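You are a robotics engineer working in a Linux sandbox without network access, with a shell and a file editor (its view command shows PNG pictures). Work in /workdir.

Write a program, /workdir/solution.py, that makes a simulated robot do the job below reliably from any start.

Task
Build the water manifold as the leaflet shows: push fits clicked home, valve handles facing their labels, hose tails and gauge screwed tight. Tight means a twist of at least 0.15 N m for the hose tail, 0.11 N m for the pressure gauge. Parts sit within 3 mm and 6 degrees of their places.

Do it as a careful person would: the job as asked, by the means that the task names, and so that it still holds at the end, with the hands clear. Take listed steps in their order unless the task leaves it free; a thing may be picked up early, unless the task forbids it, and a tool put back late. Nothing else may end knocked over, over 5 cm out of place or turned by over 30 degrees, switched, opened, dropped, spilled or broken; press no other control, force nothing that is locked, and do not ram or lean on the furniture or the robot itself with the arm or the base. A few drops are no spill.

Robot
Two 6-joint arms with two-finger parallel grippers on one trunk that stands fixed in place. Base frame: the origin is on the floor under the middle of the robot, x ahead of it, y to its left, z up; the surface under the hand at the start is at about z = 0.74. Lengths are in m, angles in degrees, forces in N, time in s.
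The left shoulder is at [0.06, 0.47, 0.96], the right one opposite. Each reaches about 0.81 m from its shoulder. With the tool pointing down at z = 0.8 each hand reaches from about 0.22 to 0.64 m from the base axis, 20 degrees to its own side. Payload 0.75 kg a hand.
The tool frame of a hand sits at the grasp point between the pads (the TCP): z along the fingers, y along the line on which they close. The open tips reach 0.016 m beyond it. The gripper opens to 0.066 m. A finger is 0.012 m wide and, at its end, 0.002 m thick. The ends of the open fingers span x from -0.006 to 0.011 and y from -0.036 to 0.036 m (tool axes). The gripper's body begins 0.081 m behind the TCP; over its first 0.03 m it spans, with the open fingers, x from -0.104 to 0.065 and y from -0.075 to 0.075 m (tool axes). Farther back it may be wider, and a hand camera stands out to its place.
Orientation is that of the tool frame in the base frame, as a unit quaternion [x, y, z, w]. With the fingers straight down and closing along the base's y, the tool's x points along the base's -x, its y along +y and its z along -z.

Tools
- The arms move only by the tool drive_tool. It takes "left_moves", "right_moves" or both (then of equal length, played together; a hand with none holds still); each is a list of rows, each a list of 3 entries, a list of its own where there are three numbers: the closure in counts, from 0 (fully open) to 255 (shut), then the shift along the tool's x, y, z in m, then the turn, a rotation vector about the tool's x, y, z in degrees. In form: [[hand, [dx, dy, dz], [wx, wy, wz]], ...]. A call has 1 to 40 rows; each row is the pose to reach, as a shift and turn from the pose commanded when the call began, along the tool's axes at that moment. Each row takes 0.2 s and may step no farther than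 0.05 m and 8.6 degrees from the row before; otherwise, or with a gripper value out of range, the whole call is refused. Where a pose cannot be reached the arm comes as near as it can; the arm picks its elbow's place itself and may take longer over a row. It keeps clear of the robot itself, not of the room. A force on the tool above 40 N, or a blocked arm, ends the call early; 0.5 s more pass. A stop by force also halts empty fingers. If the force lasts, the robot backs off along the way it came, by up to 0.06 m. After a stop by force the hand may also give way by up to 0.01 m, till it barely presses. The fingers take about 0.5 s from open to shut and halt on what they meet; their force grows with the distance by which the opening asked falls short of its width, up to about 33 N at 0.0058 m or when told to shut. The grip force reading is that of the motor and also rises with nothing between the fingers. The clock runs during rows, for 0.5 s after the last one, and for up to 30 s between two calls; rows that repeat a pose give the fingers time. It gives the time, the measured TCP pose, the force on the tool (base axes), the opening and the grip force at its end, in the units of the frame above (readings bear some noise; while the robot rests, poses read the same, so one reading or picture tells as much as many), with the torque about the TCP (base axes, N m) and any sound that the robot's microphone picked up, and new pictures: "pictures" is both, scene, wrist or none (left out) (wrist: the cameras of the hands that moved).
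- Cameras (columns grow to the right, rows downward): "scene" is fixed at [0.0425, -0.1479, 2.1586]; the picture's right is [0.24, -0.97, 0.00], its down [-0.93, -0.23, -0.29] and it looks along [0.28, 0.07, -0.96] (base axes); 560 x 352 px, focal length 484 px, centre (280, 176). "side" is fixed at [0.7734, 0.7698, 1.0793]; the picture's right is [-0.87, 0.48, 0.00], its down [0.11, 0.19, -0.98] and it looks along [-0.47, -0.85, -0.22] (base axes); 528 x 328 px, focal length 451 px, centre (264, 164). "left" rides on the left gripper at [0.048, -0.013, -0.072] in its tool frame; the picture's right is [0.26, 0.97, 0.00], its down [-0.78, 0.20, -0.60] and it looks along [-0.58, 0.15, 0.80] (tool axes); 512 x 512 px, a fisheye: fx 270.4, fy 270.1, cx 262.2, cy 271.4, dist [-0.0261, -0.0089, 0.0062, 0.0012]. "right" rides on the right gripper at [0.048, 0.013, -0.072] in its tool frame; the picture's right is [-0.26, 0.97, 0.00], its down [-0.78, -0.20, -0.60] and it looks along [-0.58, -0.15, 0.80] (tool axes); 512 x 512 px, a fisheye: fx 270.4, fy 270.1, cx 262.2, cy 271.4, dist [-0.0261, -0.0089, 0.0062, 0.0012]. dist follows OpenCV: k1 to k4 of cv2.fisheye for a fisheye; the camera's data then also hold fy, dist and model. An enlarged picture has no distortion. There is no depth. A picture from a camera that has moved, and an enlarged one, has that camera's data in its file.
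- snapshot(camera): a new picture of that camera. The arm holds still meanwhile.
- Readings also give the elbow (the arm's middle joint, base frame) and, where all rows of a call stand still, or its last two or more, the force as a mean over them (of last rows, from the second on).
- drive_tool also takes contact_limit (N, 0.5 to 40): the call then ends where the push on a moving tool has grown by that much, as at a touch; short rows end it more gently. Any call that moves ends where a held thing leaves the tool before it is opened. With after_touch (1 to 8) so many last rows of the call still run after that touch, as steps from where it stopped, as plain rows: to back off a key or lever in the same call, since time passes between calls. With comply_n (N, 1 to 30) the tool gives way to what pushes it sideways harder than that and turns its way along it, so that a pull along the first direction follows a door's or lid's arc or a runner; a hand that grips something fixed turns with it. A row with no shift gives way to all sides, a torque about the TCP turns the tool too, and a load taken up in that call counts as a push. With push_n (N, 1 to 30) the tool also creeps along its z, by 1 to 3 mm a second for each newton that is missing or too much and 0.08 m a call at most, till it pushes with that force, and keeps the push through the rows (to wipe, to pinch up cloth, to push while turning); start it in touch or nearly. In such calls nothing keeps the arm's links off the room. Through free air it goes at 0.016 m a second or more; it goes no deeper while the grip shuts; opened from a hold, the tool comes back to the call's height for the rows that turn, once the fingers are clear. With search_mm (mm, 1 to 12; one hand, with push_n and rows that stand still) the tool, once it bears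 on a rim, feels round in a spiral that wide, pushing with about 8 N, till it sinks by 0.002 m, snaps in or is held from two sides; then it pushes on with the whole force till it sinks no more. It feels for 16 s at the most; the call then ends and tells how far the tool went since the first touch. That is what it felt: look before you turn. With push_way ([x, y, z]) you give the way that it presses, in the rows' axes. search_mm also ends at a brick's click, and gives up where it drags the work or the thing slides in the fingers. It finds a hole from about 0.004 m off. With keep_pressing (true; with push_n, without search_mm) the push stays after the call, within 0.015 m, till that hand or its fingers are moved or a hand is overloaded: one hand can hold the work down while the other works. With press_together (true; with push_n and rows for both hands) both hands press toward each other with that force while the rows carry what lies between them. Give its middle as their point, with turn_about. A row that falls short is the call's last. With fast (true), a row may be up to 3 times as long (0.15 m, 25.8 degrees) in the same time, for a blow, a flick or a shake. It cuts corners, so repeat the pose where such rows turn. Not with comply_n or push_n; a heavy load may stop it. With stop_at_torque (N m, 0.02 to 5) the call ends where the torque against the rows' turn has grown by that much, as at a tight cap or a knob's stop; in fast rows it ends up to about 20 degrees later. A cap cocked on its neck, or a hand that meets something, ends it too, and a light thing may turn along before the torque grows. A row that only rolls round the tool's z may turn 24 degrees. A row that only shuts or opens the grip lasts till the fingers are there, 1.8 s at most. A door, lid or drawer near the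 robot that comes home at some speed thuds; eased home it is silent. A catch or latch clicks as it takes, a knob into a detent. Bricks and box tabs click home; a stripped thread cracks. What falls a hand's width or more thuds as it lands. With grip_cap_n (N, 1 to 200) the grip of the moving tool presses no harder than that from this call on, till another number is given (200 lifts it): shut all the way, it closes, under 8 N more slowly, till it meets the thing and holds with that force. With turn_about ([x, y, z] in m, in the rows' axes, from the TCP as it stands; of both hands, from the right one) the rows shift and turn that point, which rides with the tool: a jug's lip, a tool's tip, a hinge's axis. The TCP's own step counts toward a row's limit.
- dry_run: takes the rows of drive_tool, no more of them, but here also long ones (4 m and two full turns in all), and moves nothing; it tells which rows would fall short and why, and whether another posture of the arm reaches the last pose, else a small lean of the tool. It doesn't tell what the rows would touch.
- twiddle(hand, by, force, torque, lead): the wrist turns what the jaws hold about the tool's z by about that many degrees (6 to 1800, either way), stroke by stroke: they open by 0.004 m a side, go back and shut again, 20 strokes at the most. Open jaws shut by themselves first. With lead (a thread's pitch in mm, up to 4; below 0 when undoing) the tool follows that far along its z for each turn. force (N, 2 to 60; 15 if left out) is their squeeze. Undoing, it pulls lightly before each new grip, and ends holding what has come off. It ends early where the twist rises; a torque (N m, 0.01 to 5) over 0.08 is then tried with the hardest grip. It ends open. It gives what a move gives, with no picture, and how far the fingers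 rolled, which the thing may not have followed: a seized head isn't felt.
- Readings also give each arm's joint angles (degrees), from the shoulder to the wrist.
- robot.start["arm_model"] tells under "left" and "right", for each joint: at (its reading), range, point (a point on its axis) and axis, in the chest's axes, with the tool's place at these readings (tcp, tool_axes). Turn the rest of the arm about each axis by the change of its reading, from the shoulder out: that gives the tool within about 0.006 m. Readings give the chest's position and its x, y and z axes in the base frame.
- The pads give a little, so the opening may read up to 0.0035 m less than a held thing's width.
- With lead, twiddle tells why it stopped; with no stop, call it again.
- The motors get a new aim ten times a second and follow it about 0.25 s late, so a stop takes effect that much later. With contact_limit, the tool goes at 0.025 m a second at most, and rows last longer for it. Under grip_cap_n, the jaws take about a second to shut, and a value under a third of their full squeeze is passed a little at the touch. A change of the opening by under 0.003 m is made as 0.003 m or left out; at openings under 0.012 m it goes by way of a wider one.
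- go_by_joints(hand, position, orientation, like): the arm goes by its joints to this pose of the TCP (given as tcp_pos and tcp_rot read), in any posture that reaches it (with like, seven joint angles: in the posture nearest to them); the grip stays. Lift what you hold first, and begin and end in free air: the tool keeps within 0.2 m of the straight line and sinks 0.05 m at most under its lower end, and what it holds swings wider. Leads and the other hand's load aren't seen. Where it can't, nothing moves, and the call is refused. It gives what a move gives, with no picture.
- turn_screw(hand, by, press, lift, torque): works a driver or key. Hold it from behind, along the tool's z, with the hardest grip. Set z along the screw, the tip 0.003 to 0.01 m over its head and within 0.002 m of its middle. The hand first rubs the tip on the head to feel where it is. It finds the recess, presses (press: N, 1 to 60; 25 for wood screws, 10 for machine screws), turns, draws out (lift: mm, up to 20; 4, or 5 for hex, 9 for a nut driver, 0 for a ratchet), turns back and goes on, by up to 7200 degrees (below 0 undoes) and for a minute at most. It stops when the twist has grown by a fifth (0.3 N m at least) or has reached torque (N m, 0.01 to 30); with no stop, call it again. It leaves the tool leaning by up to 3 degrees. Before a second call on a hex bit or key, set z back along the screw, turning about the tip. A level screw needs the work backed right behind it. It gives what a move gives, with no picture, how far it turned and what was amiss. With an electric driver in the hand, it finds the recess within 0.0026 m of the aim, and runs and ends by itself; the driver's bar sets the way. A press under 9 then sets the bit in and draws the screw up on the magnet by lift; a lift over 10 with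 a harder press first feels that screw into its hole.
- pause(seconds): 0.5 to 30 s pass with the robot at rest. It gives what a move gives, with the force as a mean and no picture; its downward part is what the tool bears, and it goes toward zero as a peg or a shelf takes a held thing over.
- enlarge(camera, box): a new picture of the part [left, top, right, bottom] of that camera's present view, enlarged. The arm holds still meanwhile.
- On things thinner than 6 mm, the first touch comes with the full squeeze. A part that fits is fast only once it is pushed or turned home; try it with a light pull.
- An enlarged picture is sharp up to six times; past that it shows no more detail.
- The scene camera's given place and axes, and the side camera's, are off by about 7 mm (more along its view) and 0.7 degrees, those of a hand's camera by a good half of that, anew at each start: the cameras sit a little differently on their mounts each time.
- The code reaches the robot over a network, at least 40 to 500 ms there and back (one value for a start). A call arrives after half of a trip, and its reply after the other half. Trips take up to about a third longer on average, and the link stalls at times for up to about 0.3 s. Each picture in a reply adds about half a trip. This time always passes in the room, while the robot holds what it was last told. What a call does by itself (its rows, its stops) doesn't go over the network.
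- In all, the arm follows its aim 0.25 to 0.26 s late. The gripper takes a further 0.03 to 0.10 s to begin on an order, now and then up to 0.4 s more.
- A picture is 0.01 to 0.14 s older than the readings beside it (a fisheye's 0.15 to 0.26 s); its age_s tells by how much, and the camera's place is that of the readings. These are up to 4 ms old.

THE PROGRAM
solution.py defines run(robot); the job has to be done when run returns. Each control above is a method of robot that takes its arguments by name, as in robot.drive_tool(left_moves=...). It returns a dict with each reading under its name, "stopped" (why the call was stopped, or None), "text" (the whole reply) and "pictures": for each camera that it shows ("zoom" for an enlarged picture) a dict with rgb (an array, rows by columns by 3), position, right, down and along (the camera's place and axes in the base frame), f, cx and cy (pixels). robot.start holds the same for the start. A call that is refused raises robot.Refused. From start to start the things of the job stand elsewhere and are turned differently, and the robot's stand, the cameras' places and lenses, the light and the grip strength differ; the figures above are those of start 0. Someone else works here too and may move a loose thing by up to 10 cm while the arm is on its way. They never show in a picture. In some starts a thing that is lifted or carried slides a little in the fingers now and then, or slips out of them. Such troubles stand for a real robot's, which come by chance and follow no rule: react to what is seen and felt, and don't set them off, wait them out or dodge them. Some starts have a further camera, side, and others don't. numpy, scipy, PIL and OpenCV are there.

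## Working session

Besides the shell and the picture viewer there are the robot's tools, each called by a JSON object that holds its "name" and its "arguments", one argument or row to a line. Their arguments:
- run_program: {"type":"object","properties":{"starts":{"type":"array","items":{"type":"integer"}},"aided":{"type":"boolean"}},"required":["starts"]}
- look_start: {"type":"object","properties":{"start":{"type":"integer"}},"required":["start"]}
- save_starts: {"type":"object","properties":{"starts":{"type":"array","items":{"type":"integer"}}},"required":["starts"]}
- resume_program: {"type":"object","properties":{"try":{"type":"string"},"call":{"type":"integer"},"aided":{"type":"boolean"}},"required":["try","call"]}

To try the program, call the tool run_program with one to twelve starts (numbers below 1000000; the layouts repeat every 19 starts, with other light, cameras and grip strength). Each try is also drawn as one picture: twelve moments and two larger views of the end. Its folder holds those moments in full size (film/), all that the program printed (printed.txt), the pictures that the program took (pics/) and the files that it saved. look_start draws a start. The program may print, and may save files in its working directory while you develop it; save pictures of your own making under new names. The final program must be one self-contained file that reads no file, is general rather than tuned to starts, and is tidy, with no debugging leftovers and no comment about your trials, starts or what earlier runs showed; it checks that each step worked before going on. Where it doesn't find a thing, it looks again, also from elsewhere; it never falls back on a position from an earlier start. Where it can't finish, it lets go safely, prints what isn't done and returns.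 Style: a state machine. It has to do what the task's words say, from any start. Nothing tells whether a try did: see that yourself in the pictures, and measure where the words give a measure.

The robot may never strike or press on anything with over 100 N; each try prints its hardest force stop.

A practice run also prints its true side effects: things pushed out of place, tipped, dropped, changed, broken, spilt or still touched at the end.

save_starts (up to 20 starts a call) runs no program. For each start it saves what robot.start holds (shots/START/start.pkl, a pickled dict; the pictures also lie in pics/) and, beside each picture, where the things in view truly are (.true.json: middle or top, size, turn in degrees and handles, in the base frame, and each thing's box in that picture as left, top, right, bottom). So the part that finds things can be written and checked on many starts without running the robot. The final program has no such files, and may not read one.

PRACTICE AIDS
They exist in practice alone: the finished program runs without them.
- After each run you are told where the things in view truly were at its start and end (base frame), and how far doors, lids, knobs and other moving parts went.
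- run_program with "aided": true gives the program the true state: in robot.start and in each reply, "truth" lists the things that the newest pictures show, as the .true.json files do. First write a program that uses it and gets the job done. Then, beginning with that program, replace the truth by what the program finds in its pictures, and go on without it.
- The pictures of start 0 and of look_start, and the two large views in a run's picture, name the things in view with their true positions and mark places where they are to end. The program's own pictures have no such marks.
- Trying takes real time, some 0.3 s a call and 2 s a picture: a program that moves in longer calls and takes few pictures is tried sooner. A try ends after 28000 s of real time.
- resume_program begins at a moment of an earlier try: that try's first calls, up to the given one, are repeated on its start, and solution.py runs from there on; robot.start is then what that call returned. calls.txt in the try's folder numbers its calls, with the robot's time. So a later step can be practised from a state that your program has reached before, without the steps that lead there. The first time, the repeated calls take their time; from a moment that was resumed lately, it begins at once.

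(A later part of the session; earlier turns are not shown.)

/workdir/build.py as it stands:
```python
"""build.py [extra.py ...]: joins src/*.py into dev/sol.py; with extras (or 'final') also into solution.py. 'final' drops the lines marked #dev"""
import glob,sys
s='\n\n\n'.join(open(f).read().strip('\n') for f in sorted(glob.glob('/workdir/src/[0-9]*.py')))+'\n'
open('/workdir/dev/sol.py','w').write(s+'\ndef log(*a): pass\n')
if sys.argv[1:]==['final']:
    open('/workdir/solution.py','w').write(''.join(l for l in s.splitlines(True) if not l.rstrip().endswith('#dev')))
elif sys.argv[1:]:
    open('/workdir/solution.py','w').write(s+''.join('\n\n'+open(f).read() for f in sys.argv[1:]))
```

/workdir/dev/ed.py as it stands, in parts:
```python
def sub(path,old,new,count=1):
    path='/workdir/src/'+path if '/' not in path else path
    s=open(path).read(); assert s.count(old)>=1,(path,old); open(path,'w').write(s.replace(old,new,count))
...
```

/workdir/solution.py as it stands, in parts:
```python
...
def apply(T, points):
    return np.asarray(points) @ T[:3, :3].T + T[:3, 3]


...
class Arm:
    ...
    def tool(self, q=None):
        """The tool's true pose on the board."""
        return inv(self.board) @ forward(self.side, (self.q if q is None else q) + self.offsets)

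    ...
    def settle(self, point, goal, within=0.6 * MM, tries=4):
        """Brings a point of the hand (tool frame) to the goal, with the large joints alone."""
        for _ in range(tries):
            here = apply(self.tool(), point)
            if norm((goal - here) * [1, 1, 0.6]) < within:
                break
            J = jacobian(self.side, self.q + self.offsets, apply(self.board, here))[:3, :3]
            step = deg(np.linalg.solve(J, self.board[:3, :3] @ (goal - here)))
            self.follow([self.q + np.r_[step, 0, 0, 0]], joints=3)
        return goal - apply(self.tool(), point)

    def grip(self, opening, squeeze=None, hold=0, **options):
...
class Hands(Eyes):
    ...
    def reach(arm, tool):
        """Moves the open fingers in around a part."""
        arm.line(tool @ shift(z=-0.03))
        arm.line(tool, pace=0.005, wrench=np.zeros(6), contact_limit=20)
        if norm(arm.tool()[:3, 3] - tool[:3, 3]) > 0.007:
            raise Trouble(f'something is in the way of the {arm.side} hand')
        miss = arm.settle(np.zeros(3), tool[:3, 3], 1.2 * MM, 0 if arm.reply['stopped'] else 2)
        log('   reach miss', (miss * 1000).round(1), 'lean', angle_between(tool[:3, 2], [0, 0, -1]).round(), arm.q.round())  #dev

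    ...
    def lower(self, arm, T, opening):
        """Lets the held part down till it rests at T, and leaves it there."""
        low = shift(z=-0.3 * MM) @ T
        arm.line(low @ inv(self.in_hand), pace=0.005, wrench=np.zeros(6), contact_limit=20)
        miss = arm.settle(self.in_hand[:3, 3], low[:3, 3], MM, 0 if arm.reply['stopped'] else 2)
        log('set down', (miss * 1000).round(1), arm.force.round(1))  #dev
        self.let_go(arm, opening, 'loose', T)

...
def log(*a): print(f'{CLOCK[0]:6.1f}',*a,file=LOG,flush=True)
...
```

{"name": "resume_program", "arguments": {
  "try": "046_start8043",
  "call": 371
}}

```text
start 8043: the program ran to its end; ended at 672 s after 57 calls; force stops 0; side effects: none; picture: runs/048_start8043/film.png
truly, at the start (base frame, m): strainer washer middle [0.446, -0.309, 0.749], turned -172.0 degrees; strainer washer middle [0.42, -0.007, 0.761], turned 112.0 degrees; strainer washer middle [0.403, -0.052, 0.761], turned -9.0 degrees; short riser pipe middle [0.45, 0.492, 0.764], turned 27.0 degrees; red valve middle [0.545, 0.508, 0.768], turned 16.0 degrees; hose tail middle [0.412, 0.313, 0.767], turned -101.0 degrees; medium riser pipe middle [0.57, 0.424, 0.765], turned -98.0 degrees; blue valve middle [0.366, 0.261, 0.768], turned 117.0 degrees; hose tail middle [0.352, 0.347, 0.767], turned -130.0 degrees; long riser pipe middle [0.634, 0.492, 0.764], turned -176.0 degrees; yellow valve middle [0.623, 0.296, 0.768], turned 48.0 degrees; hose tail middle [0.357, 0.021, 0.767], turned 121.0 degrees; gauge adaptor middle [0.607, -0.063, 0.769], turned 138.0 degrees; pressure gauge middle [0.589, -0.198, 0.77], turned 37.0 degrees; manifold pipe middle [0.515, 0.11, 0.786], turned -90.0 degrees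; manifold work board middle [0.495, 0.11, 0.752], turned -90.0 degrees
truly, at the end (base frame, m): strainer washer middle [0.446, -0.309, 0.749], turned -172.0 degrees; strainer washer middle [0.42, -0.007, 0.761], turned 112.0 degrees; strainer washer middle [0.403, -0.052, 0.761], turned -9.0 degrees; short riser pipe middle [0.527, 0.238, 0.829], turned 90.0 degrees; red valve middle [0.518, 0.238, 0.87], turned -88.0 degrees; hose tail middle [0.412, 0.313, 0.767], turned -101.0 degrees; medium riser pipe middle [0.527, 0.153, 0.838], turned 164.0 degrees; blue valve middle [0.519, 0.152, 0.888], turned -88.0 degrees; hose tail middle [0.352, 0.347, 0.767], turned -130.0 degrees; long riser pipe middle [0.527, 0.068, 0.847], turned 148.0 degrees; yellow valve middle [0.519, 0.067, 0.906], turned -88.0 degrees; hose tail middle [0.357, 0.021, 0.767], turned 121.0 degrees; gauge adaptor middle [0.527, -0.017, 0.824], turned -151.0 degrees; pressure gauge middle [0.589, -0.198, 0.77], turned 37.0 degrees
Not done: strainer washer on the red valve, strainer washer on the blue valve, strainer washer on the yellow valve, hose tail on the yellow valve, hose tail on the blue valve, hose tail on the red valve, pressure gauge
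```

```bash
cd /workdir && cut -c1-180 runs/048_start8043/log.txt | head -70; echo "/workdir/runs/046_start8049/ck6.pkl 7" > dev/RESUME
```

```text
 594.2 ## survey yellow valve
 594.2 board [0.51 0.11] [ 0.1 -0.   0. ] [0. 0. 0.]
 594.2 survey 13 missing ['yellow valve']
 594.2 ## choose yellow valve
 594.2 CHECKPOINT 6 call 360
 594.2 ## look_in_place yellow valve
 606.6     look left refine 0.88 1277 [-0.2  0.1  0.4] [-0.2  0.1  0.1]
 606.6     look left refine 0.88 1278 [-0.1  0.1  0.3] [-0.2  0.1  0.1]
 606.6     shift 0.89 1668 [ 0.   0.5 -0.2]
 606.6   standing yellow valve [0.2] False 0.72 [-0.1  0.5  0.2] [  0.1  -1.  -82.1] 1.25
 606.6     look left refine 0.88 1278 [-0.   0.1  0.2] [-0.2  0.1  0.1]
 606.6   hanging yellow valve 0.91 0.67 [ 16. -24. 174.] 34.0
 606.6 ## choose yellow valve
 606.6 == leg yellow valve 4.3 left True [ 16. -24. 174.] [ 12. -42. 134.] give 0.0
 606.6 ## pick yellow valve
 616.4     look left refine 0.91 703 [0.9 0.1 0.1] [0.3 0.3 0.3]
 616.4 locate yellow valve [(0.47, 0.72)] -0.24 [ 0.3  0.  -1.6] [ 2.9 -0.  -0.6]
 621.4    reach miss [-0.  -0.4  0. ] lean 60.0 [ 24.  41.  75.  67.  57. -90.]
 623.2 pick yellow valve left width 0.039 0.0367 33.5
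 624.9     look left refine 0.88 1150 [0.7 0.9 0.4] [0.2 0.3 0. ]
 624.9 held yellow valve 0.82 363 [-0.3  0.3 -1.7] [ 0.4 -2.5 -1.4]
 624.9 ## fit yellow valve
 624.9     path 2 top 0.26 0.1
 633.0     look left refine 0.91 1179 [ 0.4  0.7 -0. ] [-0.1  0.2 -0.1]
 633.0 held yellow valve 0.75 400 [ 0.2  0.  -0. ] [0.  0.1 0.1]
 633.0     shift 0.83 1771 [-0.9  0.4  0.5]
 633.0     carrier 0.76 [0. 0.]
 637.2     offered [-0.1 -0.2 20.3] [-0.3  0.   0.2] F [ 7.9 -9.1  0.7] T [0.14 0.03 0.05]
 638.7     lowered [ 2.2 -0.9 16.6] [-0.2 -0.5 -0.1] F [ 1.2 -1.1  8.2] T [0.22 0.31 0.03]
 639.8     push 6 [ 0.6 -0.1 12.8] [-0.2  0.   0.4] F [ 5.4 -3.1  4.4] T [ 0.03 -0.07  0.04]
 640.9     push 12 [ 0.7 -0.3 12.6] [-0.2  0.   0.3] F [ 2.7 -1.8  4.9] T [-0.01 -0.01  0.07]
 642.0     push 18 [0.6 0.1 7.6] [-0.1  0.1  0.1] F [ 3.3 -1.7  3.4] T [-0.05 -0.16 -0.01]
 643.1     push 24 [0.9 0.2 4.6] [-0.2  0.   0.1] F [ 2.9 -3.2 13.8] T [0.1  0.04 0.04]
 644.2     push 28 [1.  0.2 3.3] [-0.1  0.   0.1] F [-0.1  0.7 20.1] T [0.04 0.07 0.08]
 645.3   TEXT heard: snap
 645.3     push 32 [ 0.9  0.1 -0.3] [ 0.  -0.   0.1] F [-3.4  5.4 20.4] T [-0.2  -0.19 -0.12]
 646.5     eased [ 0.5 -0.3 -0.1] [ 0.  -0.1 -0. ] F [-5.2  4.5  0.5] T [-0.09 -0.16 -0.03]
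 649.7 ## check_fit yellow valve
 649.7     look left refine 0.89 1309 [ 0.6 -0.3 -0.3] [-0.1  0.1 -0. ]
 649.7     shift 0.83 2211 [-0.8  0.1  0.3]
 649.7   standing yellow valve [0.8] True 0.36 [-0.5  0.1  0. ] [  0.1   1.1 -13.4] 0.16
 649.7 ## turn_valve yellow valve
 655.2     look left refine 0.9 917 [ 0.5 -0.1 -0.8] [-0.2  0.1  0.1]
 655.2     shift 0.85 1255 [-0.5  0.4  0.4]
 660.0    reach miss [0.2 0.4 0.6] lean 58.0 [ 51.  34.  89. -81.  30.  96.]
 660.0   stroke left width 0.039 angle 15.4
 663.1   turned 14.7 of 15.4 F2 Fz -0 [-0.22] [-0.7 -0.1 -0.5] [ 0.4  0.2 -0. ] 0.0374
 668.4 ## check_fit yellow valve
 668.4     look left refine 0.91 922 [ 0.4 -0.2 -0.7] [-0.1  0.   0.1]
 668.4     shift 0.88 1345 [-0.1 -0.2 -0.1]
 668.4   standing yellow valve [0.71] True 0.24 [ 0.7  0.5 -0.2] [0.9 1.3 3.3] 0.16
 668.4 ## turn_valve yellow valve
 668.4 ## choose yellow valve
 668.4 ## finish yellow valve
 671.6 cpu 13 wall 85
```

{"name": "resume_program", "arguments": {
  "try": "046_start8049",
  "call": 363
}}

```text
start 8049: the program ran to its end; ended at 696 s after 44 calls; force stops 0; side effects: none; picture: runs/049_start8049/film.png
truly, at the start (base frame, m): strainer washer middle [0.347, -0.22, 0.761], turned -10.0 degrees; strainer washer middle [0.363, -0.41, 0.761], turned 9.0 degrees; strainer washer middle [0.363, -0.164, 0.761], turned -48.0 degrees; short riser pipe middle [0.39, 0.099, 0.765], turned -123.0 degrees; red valve middle [0.612, 0.247, 0.768], turned 49.0 degrees; hose tail middle [0.329, 0.22, 0.761], turned 140.0 degrees; medium riser pipe middle [0.384, 0.276, 0.765], turned 46.0 degrees; blue valve middle [0.634, 0.037, 0.768], turned -160.0 degrees; hose tail middle [0.307, -0.103, 0.755], turned -153.0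 degrees; long riser pipe middle [0.575, 0.369, 0.753], turned -121.0 degrees; yellow valve middle [0.314, 0.101, 0.761], turned -176.0 degrees; hose tail middle [0.345, -0.269, 0.767], turned 151.0 degrees; gauge adaptor middle [0.644, -0.305, 0.769], turned -93.0 degrees; pressure gauge middle [0.649, -0.352, 0.77], turned 94.0 degrees; manifold pipe middle [0.515, -0.09, 0.786], turned -90.0 degrees; manifold work board middle [0.495, -0.09, 0.752], turned -90.0 degrees
truly, at the end (base frame, m): strainer washer middle [0.347, -0.22, 0.761], turned -10.0 degrees; strainer washer middle [0.363, -0.41, 0.761], turned 9.0 degrees; strainer washer middle [0.363, -0.164, 0.761], turned -48.0 degrees; short riser pipe middle [0.527, 0.037, 0.829], turned -13.0 degrees; red valve middle [0.518, 0.036, 0.87], turned -88.0 degrees; hose tail middle [0.329, 0.22, 0.761], turned 140.0 degrees; medium riser pipe middle [0.527, -0.048, 0.838], turned 150.0 degrees; blue valve middle [0.519, -0.048, 0.888], turned -89.0 degrees; hose tail middle [0.307, -0.103, 0.755], turned -153.0 degrees; long riser pipe middle [0.527, -0.133, 0.847], turned -106.0 degrees; yellow valve middle [0.519, -0.134, 0.905], turned -86.0 degrees; hose tail middle [0.346, -0.266, 0.767], turned 122.0 degrees; gauge adaptor middle [0.527, -0.218, 0.824], turned 165.0 degrees; pressure gauge middle [0.649, -0.352, 0.77], turned 94.0 degrees
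Not done: strainer washer on the red valve, strainer washer on the blue valve, strainer washer on the yellow valve, hose tail on the yellow valve, hose tail on the blue valve, hose tail on the red valve, pressure gauge
```

```bash
cd /workdir && python build.py final && cp solution.py final_v4.py && rm -rf src_v50 && cp -r src src_v50 && wc -l solution.py && awk 'length>120{print FILENAME": "FNR": "length}' solution.py; grep -nE "\blog\(|#dev|tell\(|note_fit|truth|state\(arm|traceback|pickle|open\(|start [0-9]|trial|\bshow\(" solution.py; python -m pyflakes solution.py 2>&1 | head; python - <<'EOF'
import ast,re,collections
s=open('/workdir/solution.py').read(); t=ast.parse(s)
names=collections.Counter(re.findall(r'[A-Za-z_]\w*',s))
for n in ast.walk(t):
    if isinstance(n,(ast.FunctionDef,ast.ClassDef)) and names[n.name]<2: print('unused',n.name)
    if isinstance(n,ast.Name) and isinstance(n.ctx,ast.Store) and names[n.id]<2: print('unused var',n.id)
EOF
diff final_v3.py solution.py; sed -n 1,40p solution.py
```

```text
2596 solution.py
279:    log = np.log(np.asarray(rgb, np.float32) + 12)
390:        """How well measured contrasts (edges by trials by features) suit the expected ones, 0 to 1."""
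421:def search(views, solids, T, cov, others=(), rounds=6, trials=300):
431:        d = mean + random.standard_normal((trials * (3 if k == 0 else 1), 6)) @ np.linalg.cholesky(wide).T
443:        elite = d[np.argsort(-score)[:trials // 15]]
709:        trials = (tilts @ turned)[:, :3, :3]
710:        points = np.einsum('nij,kj->nki', trials, kind.corners - kind.middle)
1486:        cost = 0.5 * np.einsum('...k,...k', d, d) + np.float32(np.log(widths.prod()) + rarity * seldom)
1546:            trials = best + np.array(list(itertools.product(*(np.linspace(-r, r, n) for r in reach))))
1547:            poses = shift(trials[:, 0], trials[:, 1]) @ rz(trials[:, 2]) @ ry(LEAFLET_LEAN)
1550:            best, T = trials[score.argmax()], poses[score.argmax()]
python3.13: No module named pyflakes
1627,1629c1627,1630
<     def leaning(self, kind, middle):
<         """The pose of a part near that point that may lean on something at any angle, and its share of edges."""
<         options = [self.sweep(kind, middle, ry(tilt) @ rz(roll)) for tilt in (25, 50, 70, 110, 130, 155)
---
>     def leaning(self, kind, middle, aloft):
>         """The pose of a part near that point that leans on something or hangs aloft, and its share of edges."""
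>         tilts = (6, 20, 36) if aloft else (25, 50, 70, 110, 130, 155)
>         options = [self.sweep(kind, middle, ry(tilt) @ rz(roll)) for tilt in tilts
1636,1637c1637,1638
<                 fits.append((T, fit.share * (norm(apply(T, kind.middle) - middle) < 0.025)))
<         return max(fits, key=lambda fit: fit[1])
---
>                 fits.append((T, fit.share * (norm(apply(T, kind.middle) - middle) < 0.03)))
>         return max(fits, key=lambda fit: fit[1] + self.cover(kind, fit[0]) * (fit[1] > 0))
1791,1792c1792,1793
<             if share < FAIR_SHARE and kind is not WASHER and not part.is_aloft:
<                 T, better = close.leaning(kind, before)
---
>             if share < FAIR_SHARE and kind is not WASHER:
>                 T, better = close.leaning(kind, before, part.is_aloft)
1849a1851,1857
>     def see_hanging(self, arm, part):
>         """The same for a part that may have caught askew on the rim of its place."""
>         kind, middle = part.kind, part.middle + [0, 0, part.kind.seat / 2]
>         evidence = self.evidence(arm, self.close_up(arm, self.look(arm), middle, kind.size + 0.02), part)
>         T, share = evidence.leaning(kind, middle, True)
>         return T, share > FAIR_SHARE and evidence.cover(kind, T) > 0.2
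> 
1888a1897,1898
>         elif arm.opening < WIDEST / 2:      # the fingers would hide the target
>             arm.grip(WIDEST, 200, hold=1, pictures='wrist')
1968,1969c1978,1979
<         arm.line(low @ inv(self.in_hand), pace=0.005)
<         miss = arm.settle(self.in_hand[:3, 3], low[:3, 3], MM, 2)
---
>         arm.line(low @ inv(self.in_hand), pace=0.005, wrench=np.zeros(6), contact_limit=20)
>         miss = arm.settle(self.in_hand[:3, 3], low[:3, 3], MM, 0 if arm.reply['stopped'] else 2)
1978a1989,1993
>     def still_holds(self, arm):
>         """Whether the part is between the fingers, once they have had the time to shut without it."""
>         arm.grip(0, hold=2)
>         return arm.opening > self.width / 2
> 
1980,1981c1995,1999
<         """Lays the held part down as it was taken."""
<         tool, q = self.way_back
---
>         """Lifts the held part off whatever it may have caught on, and lays it down as it was taken."""
>         (tool, q), above = self.way_back, lifted(arm.tool())
>         gap = clearance(arm.tool()[None], 0, self.plan.obstacles(), [part_spheres(self.held.kind, self.in_hand)])[0]
>         if gap < 0.02 and np.isfinite(joint_cost(arm.joints(above))):
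>             arm.line(above, pace=0.005)
2115c2133
<         self.visited = False        # whether a part has been handled here since the last look
---
>         self.visited = False        # whether a part may have got here since the last look
2127a2146,2150
>     def azimuth(self):
>         """The side to look at it from, which changes with each trouble."""
>         return (0, -25, 25)[self.troubles % 3]
> 
>     @property
2143c2166
<         return part.kind is self.kind and norm(part.middle - apply(self.goal, self.kind.middle)) < 0.025
---
>         return part.kind is self.kind and norm(part.middle - apply(self.goal, self.kind.middle)) < 0.04
2259a2283
>         self.slot.visited = True
2263c2287
<         """Looks whether a part that was last handled at its place has stayed there."""
---
>         """Looks whether a part that was lost at its place, or on its way there, has come to rest in it."""
2265,2266c2289,2290
<         self.plan.parts = [p for p in self.plan.parts if p.state != 'loose' or not slot.holds(p)]
<         self.arm, _ = self.hands.go_and_look(self.arms, part.middle, 0, 50, 0.08)
---
>         self.plan.parts = [p for p in self.plan.parts if p.state != 'loose' or not slot.holds(p)] + [part]
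>         self.arm, _ = self.hands.go_and_look(self.arms, part.middle, slot.azimuth, 50, 0.08)
2268,2274c2292,2304
<         slot.visited = False
<         if sure:
<             self.plan.parts.append(part)
<             if slot.kind is WASHER or slot.kind in THREADS:
<                 slot.part, part.state = part, 'laid'
<                 return self.check_fit
<             part.T = T
---
>         stands, slot.visited = sure, False
>         if self.arm and not stands and slot.kind is not WASHER:
>             T, sure = self.hands.see_hanging(self.arm, part)
>         if not sure:
>             self.plan.parts.remove(part)
>             return self.choose
>         others = [p for p in self.plan.parts if p.kind is slot.kind and p is not part]
>         if len(others) >= slot.kind.count:      # from afar it has passed for one that lies behind the manifold
>             self.plan.parts.remove([p for p in others if p.state == 'loose'][-1])
>         if stands and (slot.kind is WASHER or slot.kind in THREADS):
>             slot.part, part.state = part, 'laid'
>             return self.check_fit
>         part.T = T
2288,2289c2318
<         strays = [part for part in self.loose() if slot.holds(part)]
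<         if slot.visited and (strays or slot.kind in self.missing()):
---
>         if slot.visited:
2290a2320
>         strays = [part for part in self.loose() if slot.holds(part)]
2366a2397
>         self.slot.visited = True
2380d2410
<             slot.visited = True
2407d2436
<         slot.visited = True
2417c2446,2447
<         T, slot.visited = self.inspect(), False
---
>         T = self.inspect()
>         slot.visited = T is None
2444,2445c2474
<             azimuth = 25 * (slot.troubles % 3 - 1) if slot.troubles else 0
<             arm, _ = self.hands.go_and_look(self.arms, part.middle, azimuth, 50, 0.08)
---
>             arm, _ = self.hands.go_and_look(self.arms, part.middle, slot.azimuth, 50, 0.08)
2546c2575
<             if part and arm.opening > hands.width / 2:
---
>             if part and hands.still_holds(arm):
"""Builds the water manifold of the leaflet.

The steps, in the leaflet's order: three risers and the gauge adaptor are pushed into the
manifold, the valves onto the risers, the strainer washers are laid into the valves, the hose
tails and the gauge are screwed tight.

Everything is placed in the board's frame: its origin lies on the table under the middle of the
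manifold, x points away from the labels and z up. Shapes of the board and the parts are fitted
to the pictures; the same fits calibrate each arm as it works. Lengths are in metres and angles
in degrees, unless said otherwise. Poses are 4 x 4 matrices.
"""
import collections
import itertools
import re

import cv2
import numpy as np
from scipy.sparse.csgraph import dijkstra
from scipy.spatial import ConvexHull
from scipy.spatial.transform import Rotation

MM = 1e-3
rad, deg, norm = np.radians, np.degrees, np.linalg.norm


# ---------------------------------------------------------------------------------- geometry
def unit(v):
    v = np.asarray(v, float)
    return v / norm(v, axis=-1, keepdims=True)


def shift(x=0.0, y=0.0, z=0.0):
    T = np.tile(np.eye(4), np.broadcast(x, y, z).shape + (1, 1))
    T[..., 0, 3], T[..., 1, 3], T[..., 2, 3] = x, y, z
    return T


def turn(axis, angle):
    T = np.tile(np.eye(4), np.shape(angle) + (1, 1))
    i, j = (axis + 1) % 3, (axis + 2) % 3
```

```bash
cd /workdir && python - <<'EOF'
import ast
s=open('/workdir/solution.py').read(); t=ast.parse(s)
for f in ast.walk(t):
    if isinstance(f,ast.FunctionDef):
        st={n.id for n in ast.walk(f) if isinstance(n,ast.Name) and isinstance(n.ctx,ast.Store)}
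        ld={n.id for n in ast.walk(f) if isinstance(n,ast.Name) and isinstance(n.ctx,ast.Load)}
        args={a.arg for a in f.args.args}-{'self'}
        u=(st|args)-ld-{'_'}
        if u: print(f.name,f.lineno,u)
attrs={}
for n in ast.walk(t):
    if isinstance(n,ast.Attribute): attrs.setdefault(n.attr,set()).add(type(n.ctx).__name__)
print([a for a,c in attrs.items() if c=={'Store'}])
EOF
grep -n "settle(" src/*.py; grep -n "trials" src/*.py
```

```text
outline 206 {'eye'}
reach 1907 {'miss'}
lower 1975 {'miss'}
[]
src/40_arm.py:232:    def settle(self, point, goal, within=0.6 * MM, tries=4):
src/70_hands.py:229:        miss = arm.settle(np.zeros(3), tool[:3, 3], 1.2 * MM, 0 if arm.reply['stopped'] else 2)
src/70_hands.py:297:        miss = arm.settle(self.in_hand[:3, 3], low[:3, 3], MM, 0 if arm.reply['stopped'] else 2)
src/70_hands.py:343:        arm.settle(self.in_hand[:3, 3], place[:3, 3] + [0, 0, height + 0.002], 0.8 * MM, 3)
src/80_builder.py:343:        arm.settle(hands.in_hand[:3, 3], place[:3, 3] + np.r_[aside, 0], 0.8 * MM, 3)
src/20_fitting.py:115:        """How well measured contrasts (edges by trials by features) suit the expected ones, 0 to 1."""
src/20_fitting.py:146:def search(views, solids, T, cov, others=(), rounds=6, trials=300):
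src/20_fitting.py:156:        d = mean + random.standard_normal((trials * (3 if k == 0 else 1), 6)) @ np.linalg.cholesky(wide).T
src/20_fitting.py:168:        elite = d[np.argsort(-score)[:trials // 15]]
src/30_models.py:231:        trials = (tilts @ turned)[:, :3, :3]
src/30_models.py:232:        points = np.einsum('nij,kj->nki', trials, kind.corners - kind.middle)
src/60_survey.py:150:            trials = best + np.array(list(itertools.product(*(np.linspace(-r, r, n) for r in reach))))
src/60_survey.py:151:            poses = shift(trials[:, 0], trials[:, 1]) @ rz(trials[:, 2]) @ ry(LEAFLET_LEAN)
src/60_survey.py:154:            best, T = trials[score.argmax()], poses[score.argmax()]
```

```bash
cd /workdir && grep -nw "samples" src/*.py; sed -i 's/\btrials\b/samples/g' src/20_fitting.py src/30_models.py src/60_survey.py && cat > /tmp/e2.py <<'EOF'
from ed import *
import re
sub(H, "miss = arm.settle(np.zeros(3)", "arm.settle(np.zeros(3)")
sub(H, "miss = arm.settle(self.in_hand", "arm.settle(self.in_hand")
sub(H, "log('   reach miss', (miss * 1000).round(1), 'lean'", "log('   reach', 'lean'")
sub(H, "log('set down', (miss * 1000).round(1), ", "log('set down', ")
sub(A, "        return goal - apply(self.tool(), point)\n", "")
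EOF
PYTHONPATH=dev python /tmp/e2.py && grep -nw samples src/*.py | cut -c1-150 && python build.py final && awk 'length>120{print FILENAME": "FNR": "length}' solution.py; python -c "import solution; print('ok')" && cp solution.py final_v4.py && rm -rf src_v50 && cp -r src src_v50 && python -c "print([(s,s%19) for s in range(9006,9025)])"
```

```text
src/20_fitting.py:115:        """How well measured contrasts (edges by samples by features) suit the expected ones, 0 to 1."""
src/20_fitting.py:146:def search(views, solids, T, cov, others=(), rounds=6, samples=300):
src/20_fitting.py:156:        d = mean + random.standard_normal((samples * (3 if k == 0 else 1), 6)) @ np.linalg.cholesky(wide).T
src/20_fitting.py:168:        elite = d[np.argsort(-score)[:samples // 15]]
src/30_models.py:231:        samples = (tilts @ turned)[:, :3, :3]
src/30_models.py:232:        points = np.einsum('nij,kj->nki', samples, kind.corners - kind.middle)
src/60_survey.py:150:            samples = best + np.array(list(itertools.product(*(np.linspace(-r, r, n) for r in reach))))
src/60_survey.py:151:            poses = shift(samples[:, 0], samples[:, 1]) @ rz(samples[:, 2]) @ ry(LEAFLET_LEAN)
src/60_survey.py:154:            best, T = samples[score.argmax()], poses[score.argmax()]
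ok
[(9006, 0), (9007, 1), (9008, 2), (9009, 3), (9010, 4), (9011, 5), (9012, 6), (9013, 7), (9014, 8), (9015, 9), (9016, 10), (9017, 11), (9018, 12), (9019, 13), (9020, 14), (9021, 15), (9022, 16), (9023, 17), (9024, 18)]
```

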